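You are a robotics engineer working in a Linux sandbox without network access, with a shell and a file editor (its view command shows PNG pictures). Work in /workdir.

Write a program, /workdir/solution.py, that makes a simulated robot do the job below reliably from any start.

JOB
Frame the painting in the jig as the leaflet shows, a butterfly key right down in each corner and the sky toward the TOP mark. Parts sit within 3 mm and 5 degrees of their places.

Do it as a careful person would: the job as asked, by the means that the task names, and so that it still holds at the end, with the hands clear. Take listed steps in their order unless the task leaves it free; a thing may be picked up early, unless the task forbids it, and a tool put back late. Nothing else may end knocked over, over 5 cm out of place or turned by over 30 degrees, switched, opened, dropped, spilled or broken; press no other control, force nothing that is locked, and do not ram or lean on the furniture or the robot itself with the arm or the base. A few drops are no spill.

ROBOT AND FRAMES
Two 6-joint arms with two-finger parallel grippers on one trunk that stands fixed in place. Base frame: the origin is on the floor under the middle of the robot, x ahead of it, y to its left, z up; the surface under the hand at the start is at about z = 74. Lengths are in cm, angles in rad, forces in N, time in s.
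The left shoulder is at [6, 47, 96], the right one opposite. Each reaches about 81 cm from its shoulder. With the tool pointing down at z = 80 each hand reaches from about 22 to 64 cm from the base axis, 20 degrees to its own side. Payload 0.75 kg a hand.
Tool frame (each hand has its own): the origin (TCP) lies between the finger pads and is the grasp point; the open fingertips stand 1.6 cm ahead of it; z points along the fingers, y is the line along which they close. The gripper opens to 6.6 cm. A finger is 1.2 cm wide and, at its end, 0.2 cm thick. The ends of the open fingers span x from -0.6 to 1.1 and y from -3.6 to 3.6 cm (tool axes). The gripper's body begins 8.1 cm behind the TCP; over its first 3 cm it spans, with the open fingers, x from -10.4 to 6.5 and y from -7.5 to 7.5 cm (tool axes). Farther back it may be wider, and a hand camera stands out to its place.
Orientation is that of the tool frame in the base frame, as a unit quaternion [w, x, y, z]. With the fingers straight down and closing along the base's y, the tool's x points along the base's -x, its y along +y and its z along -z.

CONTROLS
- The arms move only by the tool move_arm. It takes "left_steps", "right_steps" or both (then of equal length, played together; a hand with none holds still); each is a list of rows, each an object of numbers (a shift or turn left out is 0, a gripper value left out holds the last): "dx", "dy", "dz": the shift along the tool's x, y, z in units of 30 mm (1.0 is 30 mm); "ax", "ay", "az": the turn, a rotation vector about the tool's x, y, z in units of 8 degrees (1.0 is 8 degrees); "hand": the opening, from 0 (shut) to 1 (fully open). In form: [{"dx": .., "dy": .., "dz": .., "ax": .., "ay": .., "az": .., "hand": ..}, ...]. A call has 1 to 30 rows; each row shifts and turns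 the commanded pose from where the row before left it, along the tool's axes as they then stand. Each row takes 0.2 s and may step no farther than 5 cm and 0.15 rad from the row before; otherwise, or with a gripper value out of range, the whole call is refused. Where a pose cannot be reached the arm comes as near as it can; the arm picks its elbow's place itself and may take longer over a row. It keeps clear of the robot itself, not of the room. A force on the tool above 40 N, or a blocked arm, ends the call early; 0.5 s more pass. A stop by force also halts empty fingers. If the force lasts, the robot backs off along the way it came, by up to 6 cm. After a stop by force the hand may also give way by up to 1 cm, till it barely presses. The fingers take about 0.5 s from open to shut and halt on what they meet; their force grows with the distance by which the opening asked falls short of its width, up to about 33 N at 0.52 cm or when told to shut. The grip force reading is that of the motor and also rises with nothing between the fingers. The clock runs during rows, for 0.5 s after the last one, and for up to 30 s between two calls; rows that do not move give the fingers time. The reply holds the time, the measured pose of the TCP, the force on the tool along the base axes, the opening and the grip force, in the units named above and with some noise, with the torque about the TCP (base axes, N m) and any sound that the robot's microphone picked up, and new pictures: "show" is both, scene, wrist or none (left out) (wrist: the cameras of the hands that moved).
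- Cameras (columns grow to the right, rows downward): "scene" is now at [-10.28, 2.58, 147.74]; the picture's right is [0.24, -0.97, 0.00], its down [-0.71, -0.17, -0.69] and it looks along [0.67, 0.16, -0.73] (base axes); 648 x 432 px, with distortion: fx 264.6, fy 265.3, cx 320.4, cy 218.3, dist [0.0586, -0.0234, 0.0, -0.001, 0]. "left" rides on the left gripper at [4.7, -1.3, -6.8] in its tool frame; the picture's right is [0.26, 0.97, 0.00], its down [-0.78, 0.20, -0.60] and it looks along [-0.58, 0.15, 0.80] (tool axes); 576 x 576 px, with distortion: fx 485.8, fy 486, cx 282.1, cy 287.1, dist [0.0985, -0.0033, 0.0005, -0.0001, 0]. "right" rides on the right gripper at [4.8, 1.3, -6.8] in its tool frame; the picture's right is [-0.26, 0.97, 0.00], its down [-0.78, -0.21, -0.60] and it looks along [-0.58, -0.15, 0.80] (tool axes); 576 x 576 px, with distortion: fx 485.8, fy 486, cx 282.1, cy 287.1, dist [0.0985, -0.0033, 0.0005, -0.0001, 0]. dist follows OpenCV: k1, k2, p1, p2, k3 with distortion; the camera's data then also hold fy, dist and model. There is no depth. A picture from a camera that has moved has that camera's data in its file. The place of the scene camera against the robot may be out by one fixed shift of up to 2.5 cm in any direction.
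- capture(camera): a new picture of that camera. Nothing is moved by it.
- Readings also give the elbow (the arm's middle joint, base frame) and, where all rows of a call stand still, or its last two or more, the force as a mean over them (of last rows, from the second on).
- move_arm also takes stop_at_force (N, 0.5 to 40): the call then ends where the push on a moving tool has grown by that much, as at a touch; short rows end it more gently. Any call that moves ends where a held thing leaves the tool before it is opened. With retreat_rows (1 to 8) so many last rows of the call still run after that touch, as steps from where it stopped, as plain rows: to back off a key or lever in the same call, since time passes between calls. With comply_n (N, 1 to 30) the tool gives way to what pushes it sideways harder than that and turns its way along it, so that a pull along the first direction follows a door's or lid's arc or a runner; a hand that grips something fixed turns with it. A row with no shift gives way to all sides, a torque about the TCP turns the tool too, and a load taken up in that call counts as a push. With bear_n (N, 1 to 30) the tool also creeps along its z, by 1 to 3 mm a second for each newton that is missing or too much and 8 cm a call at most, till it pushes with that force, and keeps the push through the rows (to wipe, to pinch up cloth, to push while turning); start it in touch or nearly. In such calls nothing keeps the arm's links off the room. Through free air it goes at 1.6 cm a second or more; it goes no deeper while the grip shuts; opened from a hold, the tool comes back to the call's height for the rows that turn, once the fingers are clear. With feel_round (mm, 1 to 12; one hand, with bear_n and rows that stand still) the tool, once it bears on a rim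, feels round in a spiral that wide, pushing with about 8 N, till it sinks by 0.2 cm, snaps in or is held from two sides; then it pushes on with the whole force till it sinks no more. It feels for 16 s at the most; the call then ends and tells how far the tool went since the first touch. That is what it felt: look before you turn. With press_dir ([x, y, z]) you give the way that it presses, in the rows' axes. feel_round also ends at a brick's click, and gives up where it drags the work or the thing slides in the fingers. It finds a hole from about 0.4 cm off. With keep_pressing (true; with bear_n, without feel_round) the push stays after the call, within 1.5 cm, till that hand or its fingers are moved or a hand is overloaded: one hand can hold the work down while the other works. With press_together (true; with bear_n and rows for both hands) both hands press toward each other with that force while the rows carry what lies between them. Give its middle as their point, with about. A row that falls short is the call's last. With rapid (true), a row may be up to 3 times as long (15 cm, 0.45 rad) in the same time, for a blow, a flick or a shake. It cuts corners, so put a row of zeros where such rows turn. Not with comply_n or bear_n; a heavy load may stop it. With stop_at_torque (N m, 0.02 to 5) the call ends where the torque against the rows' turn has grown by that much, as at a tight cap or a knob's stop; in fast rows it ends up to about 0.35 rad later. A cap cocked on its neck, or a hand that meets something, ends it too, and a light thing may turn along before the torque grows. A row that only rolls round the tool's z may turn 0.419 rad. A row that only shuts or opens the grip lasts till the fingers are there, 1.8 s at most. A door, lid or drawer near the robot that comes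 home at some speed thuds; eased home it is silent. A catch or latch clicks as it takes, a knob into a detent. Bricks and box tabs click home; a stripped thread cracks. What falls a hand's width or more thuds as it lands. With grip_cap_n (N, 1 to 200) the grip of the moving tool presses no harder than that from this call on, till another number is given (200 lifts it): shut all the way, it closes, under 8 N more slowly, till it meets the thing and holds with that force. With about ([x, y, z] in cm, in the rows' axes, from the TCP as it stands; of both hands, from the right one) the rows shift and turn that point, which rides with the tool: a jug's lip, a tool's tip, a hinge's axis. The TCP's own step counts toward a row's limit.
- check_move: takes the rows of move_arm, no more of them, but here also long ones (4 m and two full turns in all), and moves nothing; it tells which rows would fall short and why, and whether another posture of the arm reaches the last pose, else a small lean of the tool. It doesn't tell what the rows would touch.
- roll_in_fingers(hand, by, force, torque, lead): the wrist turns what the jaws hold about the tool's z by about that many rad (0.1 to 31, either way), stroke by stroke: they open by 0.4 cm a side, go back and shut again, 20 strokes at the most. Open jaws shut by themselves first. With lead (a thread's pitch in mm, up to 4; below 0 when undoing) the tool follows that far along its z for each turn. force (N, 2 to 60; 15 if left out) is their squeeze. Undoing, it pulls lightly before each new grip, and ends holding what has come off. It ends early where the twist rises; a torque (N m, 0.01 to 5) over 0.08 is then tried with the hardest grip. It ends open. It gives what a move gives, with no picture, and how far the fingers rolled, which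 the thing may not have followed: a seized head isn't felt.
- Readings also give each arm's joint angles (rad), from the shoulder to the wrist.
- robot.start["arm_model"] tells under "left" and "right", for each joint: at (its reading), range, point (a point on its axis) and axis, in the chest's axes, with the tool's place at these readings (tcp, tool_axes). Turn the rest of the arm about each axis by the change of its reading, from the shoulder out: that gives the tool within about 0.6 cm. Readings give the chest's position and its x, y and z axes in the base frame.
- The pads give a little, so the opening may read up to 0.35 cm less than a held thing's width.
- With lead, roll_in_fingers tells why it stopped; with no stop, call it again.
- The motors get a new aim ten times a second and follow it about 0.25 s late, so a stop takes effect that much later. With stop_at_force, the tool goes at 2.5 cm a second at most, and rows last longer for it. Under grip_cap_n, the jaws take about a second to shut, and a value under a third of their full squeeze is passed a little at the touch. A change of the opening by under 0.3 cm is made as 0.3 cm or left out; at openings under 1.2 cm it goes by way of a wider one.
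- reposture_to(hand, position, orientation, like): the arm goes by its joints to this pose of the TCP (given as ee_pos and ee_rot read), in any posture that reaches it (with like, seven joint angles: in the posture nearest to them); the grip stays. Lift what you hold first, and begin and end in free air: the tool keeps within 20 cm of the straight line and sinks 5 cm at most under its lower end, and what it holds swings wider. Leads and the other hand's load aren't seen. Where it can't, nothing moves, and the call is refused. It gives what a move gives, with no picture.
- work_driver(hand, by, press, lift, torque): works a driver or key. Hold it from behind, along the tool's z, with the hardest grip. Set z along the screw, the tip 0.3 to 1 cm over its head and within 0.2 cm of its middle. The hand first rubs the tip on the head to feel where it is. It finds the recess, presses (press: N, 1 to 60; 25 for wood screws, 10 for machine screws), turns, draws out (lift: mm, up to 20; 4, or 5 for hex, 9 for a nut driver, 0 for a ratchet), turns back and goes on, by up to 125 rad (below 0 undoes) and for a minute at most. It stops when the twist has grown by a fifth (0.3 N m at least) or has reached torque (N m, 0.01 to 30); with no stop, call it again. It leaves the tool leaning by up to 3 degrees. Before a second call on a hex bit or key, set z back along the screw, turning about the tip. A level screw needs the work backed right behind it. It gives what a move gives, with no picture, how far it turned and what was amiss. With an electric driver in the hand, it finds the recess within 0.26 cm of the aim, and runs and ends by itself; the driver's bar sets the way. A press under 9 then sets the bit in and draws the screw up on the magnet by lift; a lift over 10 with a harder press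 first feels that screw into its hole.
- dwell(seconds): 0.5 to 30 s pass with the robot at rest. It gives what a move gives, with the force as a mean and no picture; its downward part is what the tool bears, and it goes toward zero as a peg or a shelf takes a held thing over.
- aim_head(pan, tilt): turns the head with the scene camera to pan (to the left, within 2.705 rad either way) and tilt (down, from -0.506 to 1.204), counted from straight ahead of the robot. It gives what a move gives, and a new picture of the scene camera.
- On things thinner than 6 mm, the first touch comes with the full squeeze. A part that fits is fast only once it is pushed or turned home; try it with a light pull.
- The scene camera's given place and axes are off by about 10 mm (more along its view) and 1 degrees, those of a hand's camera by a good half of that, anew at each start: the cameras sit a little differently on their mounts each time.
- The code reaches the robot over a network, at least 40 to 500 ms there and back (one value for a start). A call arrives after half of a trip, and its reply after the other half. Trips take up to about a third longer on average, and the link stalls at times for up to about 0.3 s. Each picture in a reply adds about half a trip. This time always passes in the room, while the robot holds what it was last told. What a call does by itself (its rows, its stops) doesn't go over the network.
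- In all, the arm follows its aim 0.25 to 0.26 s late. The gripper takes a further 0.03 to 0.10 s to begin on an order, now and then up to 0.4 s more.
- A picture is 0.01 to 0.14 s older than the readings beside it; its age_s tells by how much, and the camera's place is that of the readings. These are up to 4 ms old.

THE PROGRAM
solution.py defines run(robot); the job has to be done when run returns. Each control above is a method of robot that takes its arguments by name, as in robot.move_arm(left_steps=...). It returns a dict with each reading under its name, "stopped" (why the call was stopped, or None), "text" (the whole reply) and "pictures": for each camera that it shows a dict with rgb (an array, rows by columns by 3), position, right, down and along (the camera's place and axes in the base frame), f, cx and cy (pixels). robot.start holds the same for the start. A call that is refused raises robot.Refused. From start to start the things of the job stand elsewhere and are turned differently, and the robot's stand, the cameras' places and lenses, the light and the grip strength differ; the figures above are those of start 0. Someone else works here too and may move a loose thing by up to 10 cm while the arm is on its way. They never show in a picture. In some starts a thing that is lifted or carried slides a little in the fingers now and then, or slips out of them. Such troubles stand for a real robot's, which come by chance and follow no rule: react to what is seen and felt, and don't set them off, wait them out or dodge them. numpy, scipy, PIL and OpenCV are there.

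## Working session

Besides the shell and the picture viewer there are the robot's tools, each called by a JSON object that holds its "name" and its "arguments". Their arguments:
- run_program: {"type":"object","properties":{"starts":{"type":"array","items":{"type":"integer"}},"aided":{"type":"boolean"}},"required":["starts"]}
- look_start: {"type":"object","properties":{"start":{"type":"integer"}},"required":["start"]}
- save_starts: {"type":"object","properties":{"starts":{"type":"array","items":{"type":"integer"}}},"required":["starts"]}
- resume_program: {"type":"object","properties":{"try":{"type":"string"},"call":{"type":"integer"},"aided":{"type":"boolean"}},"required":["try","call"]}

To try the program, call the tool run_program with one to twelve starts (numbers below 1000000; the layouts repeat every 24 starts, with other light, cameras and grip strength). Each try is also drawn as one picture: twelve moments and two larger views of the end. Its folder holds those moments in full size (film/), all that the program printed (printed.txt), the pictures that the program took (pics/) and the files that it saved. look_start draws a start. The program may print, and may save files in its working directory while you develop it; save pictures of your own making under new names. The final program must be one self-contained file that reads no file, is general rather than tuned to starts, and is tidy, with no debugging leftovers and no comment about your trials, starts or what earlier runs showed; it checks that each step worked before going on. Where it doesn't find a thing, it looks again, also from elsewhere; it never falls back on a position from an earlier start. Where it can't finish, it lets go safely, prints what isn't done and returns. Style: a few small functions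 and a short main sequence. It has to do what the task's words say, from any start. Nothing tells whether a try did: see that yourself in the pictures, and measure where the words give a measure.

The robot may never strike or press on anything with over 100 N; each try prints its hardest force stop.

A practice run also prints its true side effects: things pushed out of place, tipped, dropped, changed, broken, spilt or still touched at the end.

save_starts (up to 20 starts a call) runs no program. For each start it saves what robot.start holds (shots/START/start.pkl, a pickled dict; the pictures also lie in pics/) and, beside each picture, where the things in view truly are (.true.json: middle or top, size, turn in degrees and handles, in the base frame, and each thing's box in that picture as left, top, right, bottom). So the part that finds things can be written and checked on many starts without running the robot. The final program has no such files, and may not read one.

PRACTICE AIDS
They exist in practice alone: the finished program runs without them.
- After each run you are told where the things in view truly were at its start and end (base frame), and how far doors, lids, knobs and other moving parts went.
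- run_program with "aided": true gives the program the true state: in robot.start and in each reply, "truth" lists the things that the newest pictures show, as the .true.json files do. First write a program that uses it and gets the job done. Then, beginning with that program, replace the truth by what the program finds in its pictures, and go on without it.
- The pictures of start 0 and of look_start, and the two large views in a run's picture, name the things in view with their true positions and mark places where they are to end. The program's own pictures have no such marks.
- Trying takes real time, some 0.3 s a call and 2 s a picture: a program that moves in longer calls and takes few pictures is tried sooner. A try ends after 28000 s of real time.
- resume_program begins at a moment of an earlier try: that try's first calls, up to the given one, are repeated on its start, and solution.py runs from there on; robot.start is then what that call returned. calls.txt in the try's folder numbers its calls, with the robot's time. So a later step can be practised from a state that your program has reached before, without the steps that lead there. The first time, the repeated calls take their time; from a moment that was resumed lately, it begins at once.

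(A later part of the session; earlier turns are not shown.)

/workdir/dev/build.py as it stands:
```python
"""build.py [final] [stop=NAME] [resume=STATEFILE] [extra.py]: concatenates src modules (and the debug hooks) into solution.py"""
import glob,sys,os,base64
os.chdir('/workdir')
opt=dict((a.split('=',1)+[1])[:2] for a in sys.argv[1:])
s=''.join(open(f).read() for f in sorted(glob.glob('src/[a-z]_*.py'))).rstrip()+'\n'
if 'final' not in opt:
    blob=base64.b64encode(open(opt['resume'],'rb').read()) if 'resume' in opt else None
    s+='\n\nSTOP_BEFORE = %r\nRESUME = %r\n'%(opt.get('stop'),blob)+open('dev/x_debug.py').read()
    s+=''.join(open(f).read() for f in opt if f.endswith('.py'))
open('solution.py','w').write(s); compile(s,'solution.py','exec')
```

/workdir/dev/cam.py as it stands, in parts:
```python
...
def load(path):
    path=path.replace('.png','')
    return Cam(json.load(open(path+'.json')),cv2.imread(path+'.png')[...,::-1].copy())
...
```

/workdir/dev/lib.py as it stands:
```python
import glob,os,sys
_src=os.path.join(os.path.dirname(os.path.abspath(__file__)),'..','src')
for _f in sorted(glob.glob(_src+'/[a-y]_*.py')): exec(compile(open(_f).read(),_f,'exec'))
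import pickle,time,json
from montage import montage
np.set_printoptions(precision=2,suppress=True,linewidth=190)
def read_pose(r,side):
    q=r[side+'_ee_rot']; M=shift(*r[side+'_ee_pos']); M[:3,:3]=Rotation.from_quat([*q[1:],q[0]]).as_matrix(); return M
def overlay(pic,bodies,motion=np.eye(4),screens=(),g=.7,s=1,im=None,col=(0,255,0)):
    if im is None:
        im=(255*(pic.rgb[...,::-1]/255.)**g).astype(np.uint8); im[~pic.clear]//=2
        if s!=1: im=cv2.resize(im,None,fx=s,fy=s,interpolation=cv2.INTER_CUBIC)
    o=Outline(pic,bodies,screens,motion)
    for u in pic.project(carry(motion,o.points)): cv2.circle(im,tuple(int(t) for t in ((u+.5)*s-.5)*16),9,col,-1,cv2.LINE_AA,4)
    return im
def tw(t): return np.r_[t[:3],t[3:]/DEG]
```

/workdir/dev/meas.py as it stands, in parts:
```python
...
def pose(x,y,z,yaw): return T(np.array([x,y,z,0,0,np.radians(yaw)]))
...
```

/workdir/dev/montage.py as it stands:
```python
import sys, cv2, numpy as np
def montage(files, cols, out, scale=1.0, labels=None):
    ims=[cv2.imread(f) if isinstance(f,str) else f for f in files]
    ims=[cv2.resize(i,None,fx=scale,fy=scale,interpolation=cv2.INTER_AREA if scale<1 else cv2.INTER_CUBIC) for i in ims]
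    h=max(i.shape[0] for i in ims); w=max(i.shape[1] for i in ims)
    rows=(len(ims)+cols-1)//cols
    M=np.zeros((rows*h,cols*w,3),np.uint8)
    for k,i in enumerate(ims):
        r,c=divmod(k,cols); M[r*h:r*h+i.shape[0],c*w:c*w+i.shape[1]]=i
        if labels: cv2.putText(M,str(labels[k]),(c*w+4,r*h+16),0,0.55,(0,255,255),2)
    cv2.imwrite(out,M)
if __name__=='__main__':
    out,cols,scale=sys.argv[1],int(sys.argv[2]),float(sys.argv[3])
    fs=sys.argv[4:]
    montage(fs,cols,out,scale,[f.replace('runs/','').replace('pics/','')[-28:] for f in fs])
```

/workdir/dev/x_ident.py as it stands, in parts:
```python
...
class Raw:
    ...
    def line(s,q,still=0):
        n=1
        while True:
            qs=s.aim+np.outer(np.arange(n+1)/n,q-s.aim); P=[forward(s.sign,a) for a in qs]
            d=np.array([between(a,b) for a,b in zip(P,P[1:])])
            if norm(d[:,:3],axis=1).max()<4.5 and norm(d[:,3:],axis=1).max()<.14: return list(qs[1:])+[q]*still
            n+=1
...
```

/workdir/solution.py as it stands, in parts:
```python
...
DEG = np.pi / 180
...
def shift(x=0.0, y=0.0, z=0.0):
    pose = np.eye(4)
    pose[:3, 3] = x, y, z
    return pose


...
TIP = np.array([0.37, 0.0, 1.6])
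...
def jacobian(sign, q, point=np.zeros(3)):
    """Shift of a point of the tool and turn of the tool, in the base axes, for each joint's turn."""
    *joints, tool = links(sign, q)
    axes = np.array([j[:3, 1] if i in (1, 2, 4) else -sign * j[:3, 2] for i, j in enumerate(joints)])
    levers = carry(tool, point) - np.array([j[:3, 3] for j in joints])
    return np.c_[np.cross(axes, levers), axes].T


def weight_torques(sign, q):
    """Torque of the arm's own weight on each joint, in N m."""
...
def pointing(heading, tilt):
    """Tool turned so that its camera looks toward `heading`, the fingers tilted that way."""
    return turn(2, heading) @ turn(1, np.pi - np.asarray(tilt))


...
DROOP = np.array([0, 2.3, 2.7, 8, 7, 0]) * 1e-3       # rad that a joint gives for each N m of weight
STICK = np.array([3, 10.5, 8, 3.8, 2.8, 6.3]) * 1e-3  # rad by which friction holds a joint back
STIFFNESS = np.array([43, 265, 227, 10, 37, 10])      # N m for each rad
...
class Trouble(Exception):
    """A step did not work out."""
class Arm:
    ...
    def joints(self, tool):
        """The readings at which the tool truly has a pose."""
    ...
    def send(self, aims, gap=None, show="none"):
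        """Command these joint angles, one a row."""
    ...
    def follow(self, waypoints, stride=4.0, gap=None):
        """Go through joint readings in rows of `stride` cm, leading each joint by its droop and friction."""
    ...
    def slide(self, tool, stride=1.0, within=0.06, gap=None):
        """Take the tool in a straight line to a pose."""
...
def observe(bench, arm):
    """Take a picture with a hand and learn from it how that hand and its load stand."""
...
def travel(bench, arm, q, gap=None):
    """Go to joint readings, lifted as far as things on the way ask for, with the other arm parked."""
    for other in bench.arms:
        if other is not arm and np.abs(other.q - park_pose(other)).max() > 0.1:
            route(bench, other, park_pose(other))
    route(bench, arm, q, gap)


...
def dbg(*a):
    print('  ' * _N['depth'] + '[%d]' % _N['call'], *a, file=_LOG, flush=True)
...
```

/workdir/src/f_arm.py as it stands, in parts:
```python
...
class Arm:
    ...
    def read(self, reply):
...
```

```bash
cd /workdir/runs/008_start12; ls; cut -c1-170 log.txt | grep -v '=fingers_to' | awk 'NR<=150'
```

```text
calls.txt
film
film.png
fits.pkz
log.txt
pics
printed.txt
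solution.py
state_141.pkz
state_24.pkz
state_94.pkz
[5] =align FF pic5 s0.81 n575 d[0.58 0.43 0.12] r[0.6 0.1 0.2]
[10] =align FF pic10 s0.75 n578 d[-0.16 -0.26 -0.65] r[ 0.5 -0.3 -0.2]
[11] =route l q[-0.15 -0.52  2.19  0.    1.47 -0.15] miss [-2.  8.  2. -5. -4.  6.]
[12] =route r q[-0.15 -0.52  2.19  0.    1.47 -0.15] miss [ 8.  2.  4.  0. -2.  8.]
[13] =spot jig 0.83@42,7,0
[13] =align J pic13 s0.61 n207 d[-1.02  0.33  0.84] r[ 0.2 -0.3 -0.3]
[13] =align J pic13 s0.57 n203 d[-1.91  1.28  0.71] r[ 0.6  0.2 -0.2]
[13] =align J pic13 s0.45 n206 d[-0.96  0.34  0.59] r[ 0.2 -0.  -0.2]
[13] =align J pic13 s0.53 n208 d[-1.89 -0.54  0.69] r[-0.1  0.1 -0.4]
  [13] =spot barn panel 0.90@33,-25,45
  [13] =spot spruce panel 0.72@35,-13,-15
  [13] =spot rail 1.01@31,22,10
  [13] =spot rail 0.91@48,32,-120
  [13] =spot rail 0.84@32,32,20
  [13] =spot rail 0.69@39,44,10
  [13] =spot key 0.90@54,-7,0
  [13] =spot key 0.89@59,-2,0
  [13] =spot key 0.81@52,-26,0
  [13] =spot key 0.77@49,-19,0
  [13] =spot key 0.50@47,53,0
  [13] =spot key 0.47@62,35,0
[13] =survey (41.18 7.53 75.20 y-0.3 t0.0)b?[ 33.2 -25.2] s?[ 35.2 -13.2] r?[31.2 21.9] r?[48.3 32.1] r?[31.5 32.1] r?[38.9 44. ] k?[53.8 -7.4] k?[58.8 -2.2] k?[ 52.4 -26
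[13] meet_jig left
  [14] =route l q[ 1.03  0.39  1.23 -0.52  1.44 -1.71] miss [-2. -0.  2.  1.  1.  3.]
  [15] =spot jig 0.76@40,7,0
  [15] =align J pic15 s0.79 n814 d[0.21 0.34 0.37] r[-0.8 -0.6 -1.8]
  [15] =align J pic15 s0.67 n781 d[-0.69  1.24  0.37] r[-0.8 -0.5 -1.8]
  [15] =align J pic15 s0.60 n825 d[-1.59  0.34  0.37] r[-0.7 -0.5 -1.8]
  [15] =align J pic15 s0.62 n808 d[-0.69 -0.56  0.36] r[-0.7 -0.5 -1.8]
  [15] =align J pic15 s0.78 n817 d[0. 0. 0.] r[-0.  0. -0.]
  [15] =align J pic15 s0.78 n819 d[-0.03  0.06  0.05] r[-0.6 -0.4 -0.5]
  [16] =route l q[ 0.93  0.72  0.88 -0.17  1.83 -0.51] miss [-2.  2.  2. -3. -4.  1.]
  [17] =align J pic17 s0.76 n840 d[-0.05 -0.18 -0.07] r[-0.6 -0.2  0.2]
[17] =meet_jig [-0.29  0.23  0.19  0.    1.2   0.7 ] [ 1.3  -0.65  0.02]
[17] meet_jig right
  [18] =route l q[-0.15 -0.52  2.19  0.    1.47 -0.15] miss [-2.  1.  7.  0. -4.  1.]
  [20] =route r q[ 1.01  0.65  0.78 -0.17  1.21 -2.81] miss [-1.  0.  3.  2.  3.  5.]
  [21] =spot jig 0.85@39,9,0
  [21] =align J pic21 s0.71 n831 d[0.47 0.19 0.35] r[ 1.8  0.4 -2.5]
  [21] =align J pic21 s0.54 n839 d[-0.43  1.09  0.34] r[ 1.9  0.4 -2.5]
  [21] =align J pic21 s0.56 n828 d[-1.33  0.19  0.34] r[ 1.9  0.5 -2.5]
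  [21] =align J pic21 s0.58 n827 d[-0.43 -0.71  0.33] r[ 1.9  0.4 -2.5]
  [21] =align J pic21 s0.71 n831 d[-0. -0. -0.] r[ 0.  0. -0.]
  [21] =align J pic21 s0.71 n831 d[-0.04  0.03 -0.07] r[ 0.8 -0.3 -1.1]
  [23] =route r q[0.91 0.76 0.85 0.27 1.06 2.63] miss [-3.  2. -7.  2.  2.  0.]
  [24] =align J pic24 s0.72 n918 d[-0.01 -0.21 -0.01] r[-0.1 -0.  -0.4]
[24] =meet_jig [ 0.63  0.08 -0.18 -0.34  1.06 -2.1 ] [ 1.87 -1.   -0.03]
[24] #### fill top rail t=58 real=62
[24] inspect [30.88 23.75 74.92]
  [25] =route r q[-0.15 -0.52  2.19  0.    1.47 -0.15] miss [-1.  4.  4. -2. -4.  1.]
  [26] =route l q[ 0.88  0.32  1.67 -0.09  1.64 -0.17] miss [ 0. -0. -0.  2.  3.  4.]
  [27] =align J pic27 s0.66 n689 d[-0.21 -0.01 -0.02] r[ 0.1  0.1 -0.1]
  [27] =spot barn panel 0.27@32,24,180 0.17@35,34,0 0.15@27,33,-165 0.09@40,24,-15
  [27] =spot spruce panel 0.07@22,26,150 0.06@36,24,0 0.04@35,20,-90 0.04@34,29,105
  [27] =spot rail 0.85@31,22,10 0.66@32,32,20 0.58@37,31,-30 0.53@24,26,180
    [27] =align R pic27 s0.79 n347 d[ 0.33  0.16 -0.18] r[ 0.1 -0.4 -2.7]
    [27] =align R pic27 s0.40 n287 d[-0.22 -0.74 -0.35] r[-0.6 -0.6 -2.7]
  [27] =check_part True (31.56 22.17 74.00 y7.3 t0.0)
    [27] =align R pic27 s0.78 n310 d[-1.11  0.66 -0.  ] r[ 0.2  0.2 -5.9]
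    [27] =align R pic27 s0.38 n312 d[-1.4  -0.24  0.04] r[ 0.1  0.  -6. ]
  [27] =check_part True (31.17 32.47 74.00 y14.1 t0.0)
  [27] =spot key 0.53@44,25,0 0.39@30,18,0 0.32@30,14,0 0.29@30,11,0
    [27] =align K pic27 s0.42 n40 d[ 0.75 -0.02  0.01] r[ 0.  -0.  10.4]
    [27] =align K pic27 s0.41 n40 d[ 0.48 -0.06  0.01] r[  0.    0.  -18.4]
    [27] =align K pic27 s0.43 n55 d[ 0.12  0.19 -0.  ] r[  0.   -0.  -15.4]
    [27] =align K pic27 s0.46 n45 d[0.63 0.39 0.01] r[ 0.  -0.  10.5]
    [27] =align K pic27 s0.34 n17 d[2.02 1.   0.03] r[ 0.  -0.1  7.1]
    [27] =align K pic27 s0.36 n45 d[ 0.72 -0.28  0.01] r[-0.  -0.  28.1]
  [27] =check_part True (44.21 25.65 74.00 y100.5 t0.0)
[27] =inspect b?[ 33.2 -25.2] s?[ 35.2 -13.2] r?[48.3 32.1] r?[38.9 44. ] k?[53.8 -7.4] k?[58.8 -2.2] k?[ 52.4 -26.4] k?[ 49.4 -18.8] k?[46.8 52.6] k?[61.6 35. ] r[31.6 2
[27] inspect [49.94 31.18 74.92]
  [28] =route l q[ 0.55  0.55  1.29 -0.39  1.62 -0.82] miss [ 2. -2.  5. -2.  0.  5.]
  [29] =align J pic29 s0.71 n349 d[-0.03  0.12 -0.02] r[0.2 0.3 0. ]
  [29] =spot barn panel 0.27@51,32,45 0.22@67,23,135 0.18@46,26,-150 0.11@67,17,-135
  [29] =spot spruce panel 0.11@67,23,135 0.09@67,17,-135 0.09@63,20,-150 0.06@49,28,-120
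  [29] =spot rail 0.99@49,32,-120 0.67@44,29,-170 0.55@46,32,-110 0.52@68,20,-30
    [29] =align R pic29 s0.78 n379 d[-0.12 -0.41 -0.26] r[-0.4 -0.5 -4. ]
    [29] =align R pic29 s0.32 n326 d[-0.12 -1.33 -0.02] r[-0.1 -0.2 -3.9]
  [29] =check_part True (48.41 31.86 74.00 y-124.0 t0.0)
  [29] =spot key 0.53@52,37,0 0.45@44,26,0 0.38@61,43,0 0.36@47,29,0
[29] =inspect b?[ 33.2 -25.2] s?[ 35.2 -13.2] r?[38.9 44. ] k?[53.8 -7.4] k?[58.8 -2.2] k?[ 52.4 -26.4] k?[ 49.4 -18.8] k?[46.8 52.6] k?[61.6 35. ] r[31.6 22.2] r[31.2 32
[29] inspect [38.58 45.8  74.92]
  [30] =route l q[ 0.3   0.14  1.94 -0.35  1.43 -0.65] miss [-0. -5.  8. -1. -2.  1.]
  [31] =align J pic31 s0.00 n0 d[0. 0. 0.] r[0. 0. 0.]
  [31] =spot barn panel 0.30@32,54,165 0.22@41,47,0 0.20@38,59,45 0.17@31,49,-120
  [31] =spot spruce panel 0.15@32,49,-120 0.14@44,61,0 0.13@36,58,105 0.10@37,48,-90
  [31] =spot rail 0.66@39,45,0 0.50@48,35,-130 0.48@30,54,-100 0.46@45,55,-70
    [31] =align R pic31 s0.66 n351 d[-0.97 -0.04 -0.11] r[0.4 0.1 4.8]
    [31] =align R pic31 s0.35 n338 d[-0.3  -0.79 -0.21] r[-0.2 -0.1  4.8]
  [31] =check_part True (37.66 44.72 74.00 y4.8 t0.0)
  [31] =spot key 0.52@52,38,0 0.49@39,59,0 0.47@39,53,0 0.42@44,27,0
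    [31] =align K pic31 s0.34 n52 d[0.54 0.99 0.02] r[  0.   -0.  -27.2]
    [31] =align K pic31 s0.40 n53 d[0.73 0.19 0.02] r[  0.   -0.1 -13.5]
    [31] =align K pic31 s0.41 n52 d[0.93 0.16 0.05] r[-0.  -0.1 17.5]
    [31] =align K pic31 s0.41 n48 d[1.04 0.12 0.06] r[ -0.1  -0.1 -11.4]
    [31] =align K pic31 s0.36 n45 d[ 1.75 -0.09  0.08] r[-0.  -0.2 12.3]
    [31] =align K pic31 s0.52 n36 d[ 1.06 -1.34  0.09] r[-0.1 -0.2 -4.2]
  [31] =check_part True (52.72 36.97 74.00 y145.8 t0.0)
    [31] =align K pic31 s0.29 n76 d[-0.17  0.29  0.01] r[ 0.   0.  -2.3]
    [31] =align K pic31 s0.26 n72 d[-0.28  0.17  0.01] r[  0.    0.1 -16.3]
    [31] =align K pic31 s0.22 n72 d[0.9  0.9  0.05] r[ 0.1 -0.1 -1.3]
    [31] =align K pic31 s0.26 n72 d[0.31 0.85 0.04] r[ 0.1 -0.  -1.7]
    [31] =align K pic31 s0.14 n73 d[1.33 1.03 0.06] r[  0.1  -0.1 -16.2]
    [31] =align K pic31 s0.32 n74 d[-0.1   0.13  0.01] r[ 0.  -0.  14.3]
  [31] =check_part False (39.48 59.10 74.00 y0.0 t0.0)
    [31] =align K pic31 s0.28 n58 d[-0.2  -0.19 -0.  ] r[-0.  0.  9.]
    [31] =align K pic31 s0.28 n56 d[-0.17 -0.19 -0.  ] r[  0.    0.  -21.3]
    [31] =align K pic31 s0.21 n62 d[ 0.82 -0.25  0.01] r[ -0.   -0.1 -11.5]
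    [31] =align K pic31 s0.27 n57 d[0.41 0.03 0.01] r[ 0.  -0.  -2.6]
    [31] =align K pic31 s0.24 n60 d[0.31 0.48 0.01] r[  0.  -0. -30.]
    [31] =align K pic31 s0.27 n57 d[-0.22 -0.4  -0.01] r[-0.   0.  26.9]
  [31] =check_part False (39.48 53.10 74.00 y0.0 t0.0)
    [31] =align K pic31 s0.30 n58 d[-0.19 -0.73  0.02] r[-0.1 -0.  10. ]
    [31] =align K pic31 s0.32 n59 d[-0.44 -0.66  0.01] r[-0.1  0.1 -5.1]
    [31] =align K pic31 s0.41 n54 d[0.7  0.29 0.01] r[ 0.  -0.  -3.3]
    [31] =align K pic31 s0.28 n49 d[-0.74 -0.83  0.  ] r[-0.   0.  15.8]
    [31] =align K pic31 s0.33 n65 d[-0.27 -0.44  0.02] r[ -0.    0.  -33.9]
    [31] =align K pic31 s0.39 n34 d[ 0.24 -1.4   0.08] r[-0.2 -0.1  1.5]
  [31] =check_part False (44.08 26.90 74.00 y0.0 t0.0)
[31] =inspect b?[ 33.2 -25.2] s?[ 35.2 -13.2] k?[53.8 -7.4] k?[58.8 -2.2] k?[ 52.4 -26.4] k?[ 49.4 -18.8] k?[46.8 52.6] k?[61.6 35. ] r[31.6 22.2] r[31.2 32.5] r[48.4 31.
[31] pick left rail (31.56 22.17 74.00 y7.3 t0.0) tilt -10 x -0.1 w 3.0
  [32] =route l q[0.69 0.26 2.08 0.16 0.91 0.7 ] miss [ 1. -3.  1.  2.  1. -1.]
  [33] =align J pic33 s0.61 n246 d[-0.07 -0.03  0.04] r[ 0.1 -0.5  0.1]
    [33] =align R pic33 s0.75 n438 d[ 0.03  0.05 -0.18] r[ 0.9 -0.4 -0. ]
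  [33] =check_part True (31.58 22.24 74.00 y7.2 t0.0)
  [36] =slide l miss [-0.04  0.04  0.02] [0.2 0.1 0.2] F[-1.  0. -2.] gap 6.60
  [37] =align J pic37 s0.68 n80 d[ 0.09 -0.14  0.16] r[-0.2 -0.3 -0.1]
    [37] =align R pic37 s0.67 n482 d[ 0.03  0.07 -0.11] r[ 0.8 -0.5 -0. ]
  [37] =check_part True (31.63 22.30 74.00 y7.2 t0.0)
  [43] =slide l miss [-0.05  0.15 -0.05] [ 0.2  0.1 -0. ] F[ 2. -1. -2.] gap 4.10
  [49] =slide l miss [ 0.09  0.05 -0.02] [ 0.2 -0.3  0. ] F[ 2. -2. -2.] gap 4.10
  [51] =slide l miss [-0.08 -0.03  0.02] [-0.2  0.   0.1] F[ 0.  0. -3.] gap 2.90
[51] put top rail (50.23 7.48 75.20 y89.7 t0.0)
  [52] =align R pic52 s0.70 n397 d[-0.06 -0.02  0.03] r[-0.  -0.8 -0.2]
  [52] =align J pic52 s0.75 n8 d[ 0.18 -0.25  0.19] r[-0.3 -0.2  0.1]
  [53] =route l q[0.7  0.81 1.14 0.16 1.04 2.18] miss [ 5.  1.  2.  4. -5.  5.]
  [54] =align R pic54 s0.75 n386 d[ 0.04 -0.   -0.24] r[-0.6 -0.2  0.3]
  [54] =align J pic54 s0.71 n66 d[-0.06 -0.03  0.07] r[-0.2  0.3  0.5]
  [60] =slide l miss [0.02 0.01 0.14] [-0.1  0.1  0.4] F[ 4. -3. -2.] gap 2.90
  [61] =align R pic61 s0.72 n395 d[ 0.   -0.01  0.02] r[-0.  -0.1 -0. ]
  [61] =align J pic61 s0.83 n135 d[-0.05  0.08 -0.05] r[ 0.1 -0.3 -0.1]
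  [66] =slide l miss [-0.08  0.15 -0.11] [0.2 0.3 0.2] F[ 5. -4. -2.] gap 2.90
  [67] =align R pic67 s0.73 n384 d[-0. -0. -0.] r[ 0.  0. -0.]
  [67] =align J pic67 s0.84 n142 d[-0.03  0.02 -0.09] r[ 0.1 -0.  -0. ]
  [73] =slide l miss [ 0.15  0.06 -0.03] [ 0.1 -0.4  0.1] F[-5.  4.  1.] gap 2.90
  [74] =align R pic74 s0.71 n394 d[-0.    0.   -0.01] r[0.  0.1 0. ]
  [74] =align J pic74 s0.84 n114 d[-0.04 -0.01 -0.01] r[ 0. -0. -0.]
  [79] =slide l miss [-0.03  0.01 -0.01] [ 0.   0.2 -0. ] F[ 5. -4. -1.] gap 2.90
  [85] =slide l miss [-0.12  0.01 -0.18] [-0.1  0.3  0.2] F[-3.  2. -1.] gap 2.90
  [89] =slide l miss [0.02 0.04 0.01] [0.  0.  0.2] F[-2. -0. -0.] gap 2.90
```

```bash
cd /workdir/runs/008_start12; cut -c1-150 log.txt | grep -v '=fingers_to' | awk 'NR>150' | grep -v '=route' | head -70; sed -n 54,62p calls.txt | cut -c1-200
```

```text
  [89] let_go (50.28 7.43 75.16 y89.5 t0.0)
    [92] =slide l miss [-0.08  0.   -0.04] [-0.2  0.  -0.1] F[ 0.  0. -3.] gap 4.01
[94] =align JR pic94 s0.68 n851 d[-0.03  0.01 -0.11] r[0.3 0.1 0. ]
[94] =align R pic94 s0.80 n370 d[ 0.    0.05 -0.  ] r[-0.   0.   0.1]
[94] =align R pic94 s0.85 n370 d[-0.03  0.07 -0.11] r[-0.   0.6 -0. ]
[94] =misfit [ 0.09 -0.1 ] (50.26 7.55 75.05 y89.6 t0.6) off (0.07 -0.03 -0.15 y-0.1 t0.6)
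[94] #### fill bottom rail t=161 real=194
[94] pick left rail (48.41 31.86 74.00 y-124.0 t0.0) tilt -10 x -0.1 w 3.0
  [97] =align JR pic97 s0.77 n643 d[-0.05  0.01  0.12] r[-0.2  0.2 -0.2]
  [97] =align R pic97 s0.86 n103 d[ 0.02 -0.1   0.  ] r[ 0.   0.  -0.1]
    [97] =align R pic97 s0.77 n439 d[-0.04 -0.09 -0.26] r[-0.6 -0.4 -0. ]
  [97] =check_part True (48.37 31.81 74.00 y-124.0 t0.0)
  [99] =slide l miss [ 0.09 -0.07  0.06] [-0.2  0.1 -0. ] F[ 0. -1.  1.] gap 6.60
  [100] =align JR pic100 s0.88 n370 d[-0.03 -0.    0.04] r[0.1 0.1 0. ]
  [100] =align R pic100 s0.89 n21 d[-0.01 -0.02  0.  ] r[0. 0. 0.]
    [100] =align R pic100 s0.81 n482 d[-0.02  0.   -0.11] r[-0.  -0.2  0. ]
  [100] =check_part True (48.35 31.85 74.00 y-124.0 t0.0)
  [106] =slide l miss [ 0.04  0.05 -0.03] [ 0.1 -0.1 -0.2] F[ 3. -3. -2.] gap 4.10
  [112] =slide l miss [ 0.06 -0.15  0.06] [-0.4 -0.1 -0.1] F[ 3. -1. -3.] gap 4.10
  [114] =slide l miss [ 0.08 -0.06  0.19] [-0.2 -0.4  0.1] F[ 0. -0. -4.] gap 2.90
[114] put bottom rail (32.13 7.57 75.20 y-90.3 t0.0)
  [115] =align R pic115 s0.74 n410 d[-0.25 -0.09 -0.14] r[-0.1 -0.5  0.1]
  [115] =align JR pic115 s0.92 n200 d[ 0.01 -0.02  0.06] r[ 0.  0. -0.]
  [115] =align R pic115 s0.00 n0 d[0. 0. 0.] r[0. 0. 0.]
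  [117] =align R pic117 s0.74 n407 d[0.   0.09 0.  ] r[-0.5  0.1 -0. ]
  [117] =align JR pic117 s0.80 n73 d[0.03 0.19 0.06] r[ 0.1 -0.   0.8]
  [123] =slide l miss [ 0.1  -0.04  0.13] [-0.  -0.2  0.2] F[ 1.  1. -2.] gap 2.90
  [124] =align R pic124 s0.73 n407 d[-0.    0.    0.01] r[ 0.1 -0.1  0.1]
  [124] =align JR pic124 s0.85 n159 d[0.08 0.03 0.01] r[ 0.2  0.3 -0.1]
  [124] =align R pic124 s0.00 n0 d[0. 0. 0.] r[0. 0. 0.]
  [129] =slide l miss [ 0.06  0.04 -0.02] [ 0.1 -0.2  0.1] F[-2.  4.  2.] gap 2.90
  [130] =align R pic130 s0.73 n405 d[ 0. -0. -0.] r[-0. -0.  0.]
  [130] =align JR pic130 s0.81 n104 d[-0.04 -0.04 -0.06] r[ 0.1  0.2 -0.1]
  [130] =align R pic130 s0.00 n0 d[0. 0. 0.] r[0. 0. 0.]
  [131] =slide l miss [ 0.   -0.   -0.03] [0.2 0.  0. ] F[ 2. -1.  2.] gap 2.90
  [137] =slide l miss [-0.05  0.09  0.02] [0.2 0.  0.1] F[ 6. -5. -2.] gap 2.90
  [137] let_go (32.10 7.48 75.15 y-90.4 t0.2)
    [139] =slide l miss [0.01 0.02 0.19] [-0.1 -0.1  0. ] F[-0.  1. -3.] gap 4.01
[141] =align JRR pic141 s0.73 n809 d[-0.04 -0.01 -0.05] r[-0.1  0.2 -0.1]
[141] =align R pic141 s0.00 n0 d[0. 0. 0.] r[0. 0. 0.]
[141] =align R pic141 s0.77 n378 d[ 0.01  0.11 -0.  ] r[-0.   0.   0.1]
[141] =align R pic141 s0.84 n378 d[ 0.01 -0.08 -0.06] r[ 0.4 -0.2  0. ]
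[141] =misfit [ 0.07 -0.08] (32.12 7.51 75.08 y-90.3 t0.3) off (0.06 -0.01 -0.12 y0.0 t0.3)
[141] #### STOP before left rail
[143] #### end t=236 real=281
54 115.0 s move_arm
55 117.5 s move_arm
56 118.5 s move_arm
57 119.5 s move_arm
58 120.5 s move_arm
59 121.7 s move_arm
60 122.7 s move_arm
61 123.5 s move_arm
62 125.0 s move_arm
```

```bash
cd /workdir; cat > dev/x_fine.py <<'E'
def fill(bench, place):
    L = []
    arm = bench.arms[0]
    def rec(tag, aims):
        r = arm.send(aims); L.append((tag, aims[-1].copy(), arm.q.copy(), arm.force.copy(), np.array(r['left_ft_torque']), r['clock']))
    for n, (h, t) in enumerate(((0, -10), (2.4, -30))):
        T = shift(*bench.jig.pose[:3, 3] + (0, 0, 4)) @ pointing(h, t * DEG) @ shift(*-TIP)
        q = arm.joints(T); travel(bench, arm, q, 0); observe(bench, arm); q = arm.joints(T)
        base = q - DROOP * weight_torques(1, q)
        for k in [*np.arange(0, 3.1, .4), *np.arange(2.6, -3.1, -.4), *np.arange(-2.6, 3.1, .4)]:
            rec('loop%d' % n, [base + k * STICK] * 2)
        for _ in range(3): rec('wait%d' % n, [arm.aim] * 5)
        for k in (-3, 3, -1.5, 1.5, -6, 6):
            for rows in (1, 1, 5): rec('step%d' % n, [base + k * STICK] * rows)
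        low = shift(z=-4) @ T
        arm.slide(shift(z=0.5) @ low); q = arm.joints(low); arm.follow([q], 0.3)
        rest, push = arm.aim, -0.01 * jacobian(1, q, TIP)[2] / STIFFNESS
        L.append(('q', q, push))
        try:
            for f in (0, 4, 8, 12, 16, 20, 25, 20, 12, 4, 0): rec('press%d' % n, [rest + f * push] * 3)
        except Trouble as e: dbg(e)
        arm.slide(T)
    pickle.dump(L, open('fine.pkl', 'wb'))
    raise Trouble('done')
E
python3 dev/build.py resume=runs/008_start12/state_141.pkz dev/x_fine.py; ls -la solution.py
```

```text
-rw-r--r-- 1 agent agent 101814 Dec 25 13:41 solution.py
```

{"name": "resume_program", "arguments": {"try": "008_start12", "call": 141}}

```text
start 12: the program ran to its end; ended at 283 s after 46 calls; force stops 0; side effects: none; picture: runs/009_start12/film.png
truly, at the start (base frame, cm): walnut rail middle [30.1, 24.8, 74.9], turned 8.0 degrees; butterfly key middle [57.7, -1.5, 74.8], turned 54.0 degrees; walnut rail middle [29.5, 35.1, 74.9], turned 14.0 degrees; butterfly key middle [48.6, -18.4, 74.8], turned -110.0 degrees; walnut rail middle [36.3, 47.3, 74.9], turned 5.0 degrees; butterfly key middle [52.7, -7.0, 74.8], turned 71.0 degrees; walnut rail middle [49.0, 31.3, 74.9], turned -124.0 degrees; butterfly key middle [51.7, -26.0, 74.8], turned 60.0 degrees; barn panel middle [32.5, -25.0, 75.0], turned -44.0 degrees; spruce panel middle [34.6, -12.6, 75.0], turned -102.0 degrees; floor slat middle [30.7, 54.3, 74.7], turned -1.0 degrees; floor slat middle [30.7, 60.9, 74.7], turned 1.0 degrees; carrier end middle [46.0, 60.5, 81.5], turned -180.0 degrees; floor slat middle [30.7, 67.5, 74.7], turned 0.0 degrees
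truly, at the end (base frame, cm): walnut rail middle [47.2, 8.0, 76.1], turned 90.0 degrees; butterfly key middle [57.7, -1.5, 74.8], turned 54.0 degrees; walnut rail middle [29.5, 35.1, 74.9], turned 14.0 degrees; butterfly key middle [48.6, -18.4, 74.8], turned -110.0 degrees; walnut rail middle [36.3, 47.3, 74.9], turned 5.0 degrees; butterfly key middle [52.7, -7.0, 74.8], turned 71.0 degrees; walnut rail middle [33.2, 8.0, 76.1], turned -90.0 degrees; butterfly key middle [51.7, -26.0, 74.8], turned 60.0 degrees; barn panel middle [32.5, -25.0, 75.0], turned -44.0 degrees; spruce panel middle [34.6, -12.6, 75.0], turned -102.0 degrees; floor slat middle [30.7, 54.3, 74.7], turned -1.0 degrees; floor slat middle [30.7, 60.9, 74.7], turned 1.0 degrees; carrier end middle [46.0, 60.5, 81.5], turned -180.0 degrees; floor slat middle [30.7, 67.5, 74.7], turned 0.0 degrees; bit holder middle [26.7, 75.5, 74.8], turned 0.0 degrees; handle key middle [28.1, 84.2, 77.3], turned 0.0 degrees
Stopped: a move was refused: row 1 steps farther than a row can; nothing moved
```

```bash
cd /workdir; sed -i 's/for k in (-3, 3, -1.5, 1.5, -6, 6):/for k in (0, -2, 2, -1.3, 1.3, -2.5, -3, -3.3):/' dev/x_fine.py; python3 dev/build.py resume=runs/008_start12/state_141.pkz dev/x_fine.py
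```

```text
(no output)
```

{"name": "resume_program", "arguments": {"try": "008_start12", "call": 141}}

```text
start 12: the program ran to its end; ended at 427 s after 165 calls; force stops 0; side effects: none; picture: runs/010_start12/film.png
truly, at the start (base frame, cm): walnut rail middle [30.1, 24.8, 74.9], turned 8.0 degrees; butterfly key middle [57.7, -1.5, 74.8], turned 54.0 degrees; walnut rail middle [29.5, 35.1, 74.9], turned 14.0 degrees; butterfly key middle [48.6, -18.4, 74.8], turned -110.0 degrees; walnut rail middle [36.3, 47.3, 74.9], turned 5.0 degrees; butterfly key middle [52.7, -7.0, 74.8], turned 71.0 degrees; walnut rail middle [49.0, 31.3, 74.9], turned -124.0 degrees; butterfly key middle [51.7, -26.0, 74.8], turned 60.0 degrees; barn panel middle [32.5, -25.0, 75.0], turned -44.0 degrees; spruce panel middle [34.6, -12.6, 75.0], turned -102.0 degrees; floor slat middle [30.7, 54.3, 74.7], turned -1.0 degrees; floor slat middle [30.7, 60.9, 74.7], turned 1.0 degrees; carrier end middle [46.0, 60.5, 81.5], turned -180.0 degrees; floor slat middle [30.7, 67.5, 74.7], turned 0.0 degrees
truly, at the end (base frame, cm): walnut rail middle [47.2, 8.0, 76.1], turned 90.0 degrees; butterfly key middle [57.7, -1.5, 74.8], turned 54.0 degrees; walnut rail middle [29.5, 35.1, 74.9], turned 14.0 degrees; butterfly key middle [48.6, -18.4, 74.8], turned -110.0 degrees; walnut rail middle [36.3, 47.3, 74.9], turned 5.0 degrees; butterfly key middle [52.7, -7.0, 74.8], turned 71.0 degrees; walnut rail middle [33.2, 8.0, 76.1], turned -90.0 degrees; butterfly key middle [51.7, -26.0, 74.8], turned 60.0 degrees; barn panel middle [32.5, -25.0, 75.0], turned -44.0 degrees; spruce panel middle [34.6, -12.6, 75.0], turned -102.0 degrees; floor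 slat middle [30.7, 54.3, 74.7], turned -1.0 degrees; floor slat middle [30.7, 60.9, 74.7], turned 1.0 degrees; carrier end middle [46.0, 60.5, 81.5], turned -180.0 degrees; floor slat middle [30.7, 67.5, 74.7], turned 0.0 degrees; bit holder middle [26.7, 75.5, 74.8], turned 0.0 degrees; handle key middle [28.1, 84.2, 77.3], turned 0.0 degrees
Stopped: the left hand cannot reach there
```

```bash
cd /workdir; python3 - <<'E'
s=open('dev/x_fine.py').read()
s=s.replace("(2.4, -30)","(1.57, -25)").replace("        arm.slide(T)\n    pickle.dump(L, open('fine.pkl', 'wb'))","        pickle.dump(L, open('fine.pkl', 'wb')); arm.slide(T)")
open('dev/x_fine.py','w').write(s)
E
python3 dev/build.py resume=runs/008_start12/state_141.pkz dev/x_fine.py; tail -5 runs/010_start12/log.txt | cut -c1-200
```

```text
[235] =align JRR pic235 s0.59 n39 d[-0.03  0.01 -0.01] r[ 0.  0. -0.]
[303] =slide l miss [ 0.   -0.01 -0.01] [ 0.  -0.1 -0.1] F[-0.  1. -1.] gap 0.00
[305] =route l q[-0.15 -0.52  2.19  0.    1.47 -0.15] miss [-4.  6.  4.  0. -4. -4.]
[306] =route r q[-0.15 -0.52  2.19  0.    1.47 -0.15] miss [ 3. -6. -5.  0.  1.  5.]
[306] #### end t=427 real=99
```

{"name": "resume_program", "arguments": {"try": "008_start12", "call": 141}}

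```text
start 12: the program ran to its end; ended at 443 s after 184 calls; force stops 0; side effects: none; picture: runs/011_start12/film.png
truly, at the start (base frame, cm): walnut rail middle [30.1, 24.8, 74.9], turned 8.0 degrees; butterfly key middle [57.7, -1.5, 74.8], turned 54.0 degrees; walnut rail middle [29.5, 35.1, 74.9], turned 14.0 degrees; butterfly key middle [48.6, -18.4, 74.8], turned -110.0 degrees; walnut rail middle [36.3, 47.3, 74.9], turned 5.0 degrees; butterfly key middle [52.7, -7.0, 74.8], turned 71.0 degrees; walnut rail middle [49.0, 31.3, 74.9], turned -124.0 degrees; butterfly key middle [51.7, -26.0, 74.8], turned 60.0 degrees; barn panel middle [32.5, -25.0, 75.0], turned -44.0 degrees; spruce panel middle [34.6, -12.6, 75.0], turned -102.0 degrees; floor slat middle [30.7, 54.3, 74.7], turned -1.0 degrees; floor slat middle [30.7, 60.9, 74.7], turned 1.0 degrees; carrier end middle [46.0, 60.5, 81.5], turned -180.0 degrees; floor slat middle [30.7, 67.5, 74.7], turned 0.0 degrees
truly, at the end (base frame, cm): walnut rail middle [47.2, 8.0, 76.1], turned 90.0 degrees; butterfly key middle [57.7, -1.5, 74.8], turned 54.0 degrees; walnut rail middle [29.5, 35.1, 74.9], turned 14.0 degrees; butterfly key middle [48.6, -18.4, 74.8], turned -110.0 degrees; walnut rail middle [36.3, 47.3, 74.9], turned 5.0 degrees; butterfly key middle [52.7, -7.0, 74.8], turned 71.0 degrees; walnut rail middle [33.2, 8.0, 76.1], turned -90.0 degrees; butterfly key middle [51.7, -26.0, 74.8], turned 60.0 degrees; barn panel middle [32.5, -25.0, 75.0], turned -44.0 degrees; spruce panel middle [34.6, -12.6, 75.0], turned -102.0 degrees; floor slat middle [30.7, 54.3, 74.7], turned -1.0 degrees; floor slat middle [30.7, 60.9, 74.7], turned 1.0 degrees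; carrier end middle [46.0, 60.5, 81.5], turned -180.0 degrees; floor slat middle [30.7, 67.5, 74.7], turned 0.0 degrees; bit holder middle [26.7, 75.5, 74.8], turned 0.0 degrees; handle key middle [28.1, 84.2, 77.3], turned 0.0 degrees
Stopped: done
```

```bash
cd /workdir/dev; cat > t_fine.py <<'E'
from lib import *
L=pickle.load(open('../runs/011_start12/fine.pkl','rb'))
try:
    import matplotlib; print('mpl')
except Exception as e: print('no mpl')
im=np.full((2*260,6*200,3),255,np.uint8)
for n in (0,1):
    R=[l for l in L if l[0]=='loop%d'%n]; A=np.array([l[1] for l in R]); Q=np.array([l[2] for l in R])
    base=A[0]; q0=base+DROOP*weight_torques(1,Q[0])
    for j in range(6):
        x=(A[:,j]-base[j])/STICK[j]; y=(Q[:,j]-q0[j])/STICK[j]
        P=np.c_[200*j+100+x*30,260*n+130-y*30].astype(np.int32)
        cv2.line(im,(200*j+10,260*n+220),(200*j+190,260*n+40),(200,200,200))
        cv2.polylines(im,[P],False,(255,0,0))
        for p in P: cv2.circle(im,tuple(map(int,p)),2,(0,0,255),-1)
    for l in L:
        if l[0] in('wait%d'%n,'step%d'%n) and n==0: print(l[0],((l[1]-base)/STICK)[0].round(1),((l[2]-q0)*1000).round(1),((l[1]-base-l[2]+q0)*1000).round(1))
cv2.imwrite('m.png',im)
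for l in L:
    if l[0]=='q': q,push=l[1:]; print('push/N mrad',push*1000); first=None
    if l[0].startswith('press'):
        if first is None: first=l
        print(l[0],round(((l[1]-first[1])/push)[1]),'F',l[3],'dq',((l[2]-q)*1000).round(),'tip',jacobian(1,q,TIP)[:3]@(l[2]-q),'tau',(jacobian(1,l[2]).T@np.r_[l[3]/100,l[4]]).round(2),'e',((l[1]-l[2]+DROOP*weight_torques(1,q))*1000).round())
E
python3 t_fine.py
```

```text
no mpl
wait0 3.0 [ 3.7 21.7 15.8  9.8 12.9 11.1] [ 5.3  9.8  8.2  1.6 -4.5  7.8]
wait0 3.0 [ 3.7 21.7 15.8  9.8 12.9 11.1] [ 5.3  9.8  8.2  1.6 -4.5  7.8]
wait0 3.0 [ 3.7 22.7 15.8  9.8 12.9 11.1] [ 5.3  8.8  8.2  1.6 -4.5  7.8]
step0 0.0 [ 3.7 19.7  0.8  1.8  5.9  8.1] [ -3.7 -19.7  -0.8  -1.8  -5.9  -8.1]
step0 0.0 [ 3.7 17.7 -3.2  1.8  7.9  8.1] [ -3.7 -17.7   3.2  -1.8  -7.9  -8.1]
step0 0.0 [ 3.7 15.7 -3.2  1.8  7.9  8.1] [ -3.7 -15.7   3.2  -1.8  -7.9  -8.1]
step0 -2.0 [  0.7  -8.3 -10.2  -7.2  -2.1  -8.9] [ -6.7 -12.7  -5.8  -0.4  -3.5  -3.7]
step0 -2.0 [ -1.3  -8.3 -10.2  -7.2  -4.1 -10.9] [ -4.7 -12.7  -5.8  -0.4  -1.5  -1.7]
step0 -2.0 [ -1.3 -10.3 -10.2  -7.2  -4.1 -10.9] [ -4.7 -10.7  -5.8  -0.4  -1.5  -1.7]
step0 2.0 [-1.3  5.7 10.8  4.8  2.9  3.1] [ 7.3 15.3  5.2  2.8  2.7  9.5]
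step0 2.0 [-1.3  5.7 12.8  4.8  2.9  3.1] [ 7.3 15.3  3.2  2.8  2.7  9.5]
step0 2.0 [ 0.7  5.7 12.8  4.8  2.9  3.1] [ 5.3 15.3  3.2  2.8  2.7  9.5]
step0 -1.3 [ 0.7  0.7  0.8 -4.2 -4.1 -1.9] [ -4.6 -14.3 -11.2  -0.7   0.5  -6.3]
step0 -1.3 [-1.3  0.7  0.8 -4.2 -4.1 -1.9] [ -2.6 -14.3 -11.2  -0.7   0.5  -6.3]
step0 -1.3 [-1.3 -1.3 -1.2 -4.2 -4.1 -1.9] [ -2.6 -12.3  -9.2  -0.7   0.5  -6.3]
step0 1.3 [-1.3  0.7  0.8 -0.2  5.9  6.1] [ 5.2 13.   9.6  5.2 -2.2  2.1]
step0 1.3 [ 0.7  2.7  0.8 -0.2  5.9  6.1] [ 3.2 11.   9.6  5.2 -2.2  2.1]
step0 1.3 [ 0.7  2.7  1.8 -0.2  5.9  6.1] [ 3.2 11.   8.6  5.2 -2.2  2.1]
step0 -2.5 [ -1.3 -10.3 -15.2  -7.2  -2.1 -12.9] [ -6.2 -15.9  -4.8  -2.3  -4.9  -2.8]
step0 -2.5 [ -1.3 -11.3 -15.2  -7.2  -6.1 -12.9] [ -6.2 -14.9  -4.8  -2.3  -0.9  -2.8]
step0 -2.5 [ -1.3 -11.3 -15.2  -7.2  -6.1 -12.9] [ -6.2 -14.9  -4.8  -2.3  -0.9  -2.8]
step0 -3.0 [ -3.3 -18.3 -17.2  -9.2  -9.1 -15.9] [ -5.7 -13.2  -6.8  -2.2   0.7  -3. ]
step0 -3.0 [ -3.3 -18.3 -17.2  -9.2  -9.1 -15.9] [ -5.7 -13.2  -6.8  -2.2   0.7  -3. ]
step0 -3.0 [ -3.3 -20.3 -17.2  -9.2  -9.1 -15.9] [ -5.7 -11.2  -6.8  -2.2   0.7  -3. ]
step0 -3.3 [ -3.3 -22.3 -19.2 -14.2  -9.1 -15.9] [ -6.6 -12.3  -7.2   1.7  -0.1  -4.9]
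step0 -3.3 [ -5.3 -22.3 -19.2 -14.2  -9.1 -15.9] [ -4.6 -12.3  -7.2   1.7  -0.1  -4.9]
step0 -3.3 [ -5.3 -24.3 -20.2 -14.2  -9.1 -15.9] [ -4.6 -10.3  -6.2   1.7  -0.1  -4.9]
push/N mrad [-0.    1.96  1.09 -2.52 -0.61 -0.01]
press0 0 F [0.6 0.2 1.2] dq [ 4. -4.  5. -3. -4. -0.] tip [-0.11 -0.06  0.07] tau [-0.33 -0.62 -0.34 -0.07  0.02  0.03] e [-1. 15.  3.  7.  1. -6.]
press0 4 F [ 1.4 -1.4  9.7] dq [ 4. -4.  7. -3. -4. -2.] tip [-0.16 -0.01  0.02] tau [-0.15 -5.4  -3.04  0.29 -0.17  0.08] e [-1. 22.  5. -3. -2. -4.]
press0 8 F [-0.7 -0.1 12.3] dq [ 4. -4.  7. -3. -4. -4.] tip [-0.16 -0.01  0.02] tau [ 0.21 -6.3  -2.9   0.4   0.36  0.11] e [ -1.  30.   9. -13.  -4.  -2.]
press0 12 F [-3.5  1.4 16. ] dq [  8.  -3.   3. -12.  -2.  -4.] tip [-0.15 -0.07  0.05] tau [ 0.82 -7.78 -2.94  0.66  0.93  0.07] e [ -5.  37.  18. -14.  -8.  -2.]
press0 16 F [-3.7  0.4 18.8] dq [ 11.  -6.  10. -22.  -9.  -4.] tip [-0.14  0.   -0.01] tau [ 1.2  -9.32 -3.81  0.86  0.88  0.11] e [ -8.  48.  15. -14.  -4.  -2.]
press0 20 F [-4.3  0.7 22.7] dq [ 13.  -6.   8. -26.  -7.  -5.] tip [-0.15 -0.03  0.03] tau [  1.31 -11.27  -4.61   0.99   1.05   0.14] e [-10.  56.  22. -20.  -8.  -1.]
press0 25 F [-0.6 -3.2 29.6] dq [ 16.  -6.   7. -38.  -9.  -5.] tip [-0.05 -0.01  0.02] tau [  1.3  -15.76  -7.98   1.06   0.27   0.04] e [-13.  66.  28. -21.  -9.  -1.]
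press0 20 F [-3.5  0.9 22.2] dq [ 16.  -6.   8. -38.  -7.  -5.] tip [-0.11  0.05  0.  ] tau [  1.04 -11.1   -4.64   0.69   0.94   0.02] e [-13.  56.  22.  -8.  -8.  -1.]
press0 12 F [-0.1 -0.5 16.5] dq [ 13.  -6.   8. -28.  -7.  -5.] tip [-0.12  0.    0.03] tau [ 0.25 -8.62 -4.18  0.29  0.31 -0.03] e [-10.  40.  13.   2.  -3.  -1.]
press0 4 F [-1.1  1.8  7.4] dq [ 6. -4.  7. -8. -4. -5.] tip [-0.17 -0.01  0.  ] tau [-0.18 -3.49 -1.19  0.    0.53 -0.01] e [-3. 22.  5.  2. -2. -1.]
press0 0 F [-0.4  1.8  3.5] dq [ 4. -4.  7. -0. -4. -5.] tip [-0.2  -0.06  0.02] tau [-0.42 -1.56 -0.39 -0.16  0.34 -0.04] e [-1. 15.  1.  4.  1. -1.]
push/N mrad [-0.    1.95  1.24 -4.83  0.76 -0.01]
press1 0 F [-2.1  2.4  5.1] dq [  2.  -1.  -8.  11.  -4. -14.] tip [ 0.22 -0.41  0.34] tau [-0.02 -1.87 -0.05  0.06  0.47  0.05] e [ 1. 12. -0. -7.  1.  8.]
press1 4 F [-2.4  1.9  8.7] dq [  6.  -1. -11. -12.  -2.  -4.] tip [ 0.18 -0.39  0.31] tau [ 0.28 -3.92 -1.28  0.3   0.29  0.01] e [-3. 19.  8. -3.  2. -2.]
press1 8 F [-2.  -0.7 10.2] dq [  6.  -1. -11. -15.  -2.  -4.] tip [ 0.18 -0.36  0.3 ] tau [ 0.94 -5.05 -2.47  0.7   0.07  0.1 ] e [ -3.  27.  13. -20.   5.  -2.]
press1 12 F [ 1.2 -3.  14.3] dq [  9.  -1. -15. -31.   2.  -4.] tip [ 0.14 -0.39  0.32] tau [ 0.49 -7.89 -5.11  1.01 -0.77  0.11] e [ -6.  35.  22. -23.   4.  -2.]
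press1 16 F [ 0.2 -2.9 19. ] dq [ 13.  -1. -16. -52.   0.  -4.] tip [ 0.11 -0.36  0.25] tau [  0.89 -10.22  -6.19   1.15  -0.82   0.05] e [-10.  43.  28. -21.   9.  -2.]
press1 20 F [ 1.6 -6.1 20.6] dq [ 14.  -1. -18. -61.   0.  -4.] tip [ 0.15 -0.35  0.26] tau [  1.34 -11.72  -7.95   1.55  -1.41   0.14] e [-11.  51.  35. -31.  12.  -2.]
press1 25 F [ 3.9 -8.3 25.6] dq [ 18.  -1. -20. -75.   0.  -7.] tip [ 0.09 -0.41  0.25] tau [  1.16 -14.82 -10.5    1.92  -2.1    0.21] e [-15.  60.  43. -42.  16.   1.]
press1 20 F [ 3.1 -6.  21.7] dq [ 18.  -1. -20. -75.  -2.  -7.] tip [ 0.13 -0.41  0.26] tau [  0.96 -12.39  -8.56   1.3   -1.62  -0.07] e [-15.  51.  37. -17.  14.   1.]
press1 12 F [ 1.3 -2.2 13.2] dq [ 13.  -1. -18. -54.   0.  -2.] tip [ 0.18 -0.39  0.3 ] tau [ 0.3  -7.41 -4.8   0.67 -0.9  -0.09] e [-10.  35.  25.   0.   6.  -4.]
press1 4 F [-0.3  1.2  6.9] dq [  7.  -1. -15. -22.   2.  -2.] tip [ 0.2  -0.41  0.36] tau [-0.23 -3.36 -1.55  0.09 -0.1  -0.09] e [-4. 19. 12.  7. -2. -4.]
press1 0 F [ 1.1 -1.8  1.4] dq [  6.  -1. -13.  -1.  -2.  -0.] tip [ 0.21 -0.55  0.42] tau [ 0.2  -1.01 -1.08  0.21 -0.24  0.03] e [-3. 12.  5.  5. -1. -6.]/workdir/dev/t_fine.py:23: RuntimeWarning: invalid value encountered in divide
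  print(l[0],round(((l[1]-first[1])/push)[1]),'F',l[3],'dq',((l[2]-q)*1000).round(),'tip',jacobian(1,q,TIP)[:3]@(l[2]-q),'tau',(jacobian(1,l[2]).T@np.r_[l[3]/100,l[4]]).round(2),'e',((l[1]-l[2]+DROOP*weight_torques(1,q))*1000).round())
```

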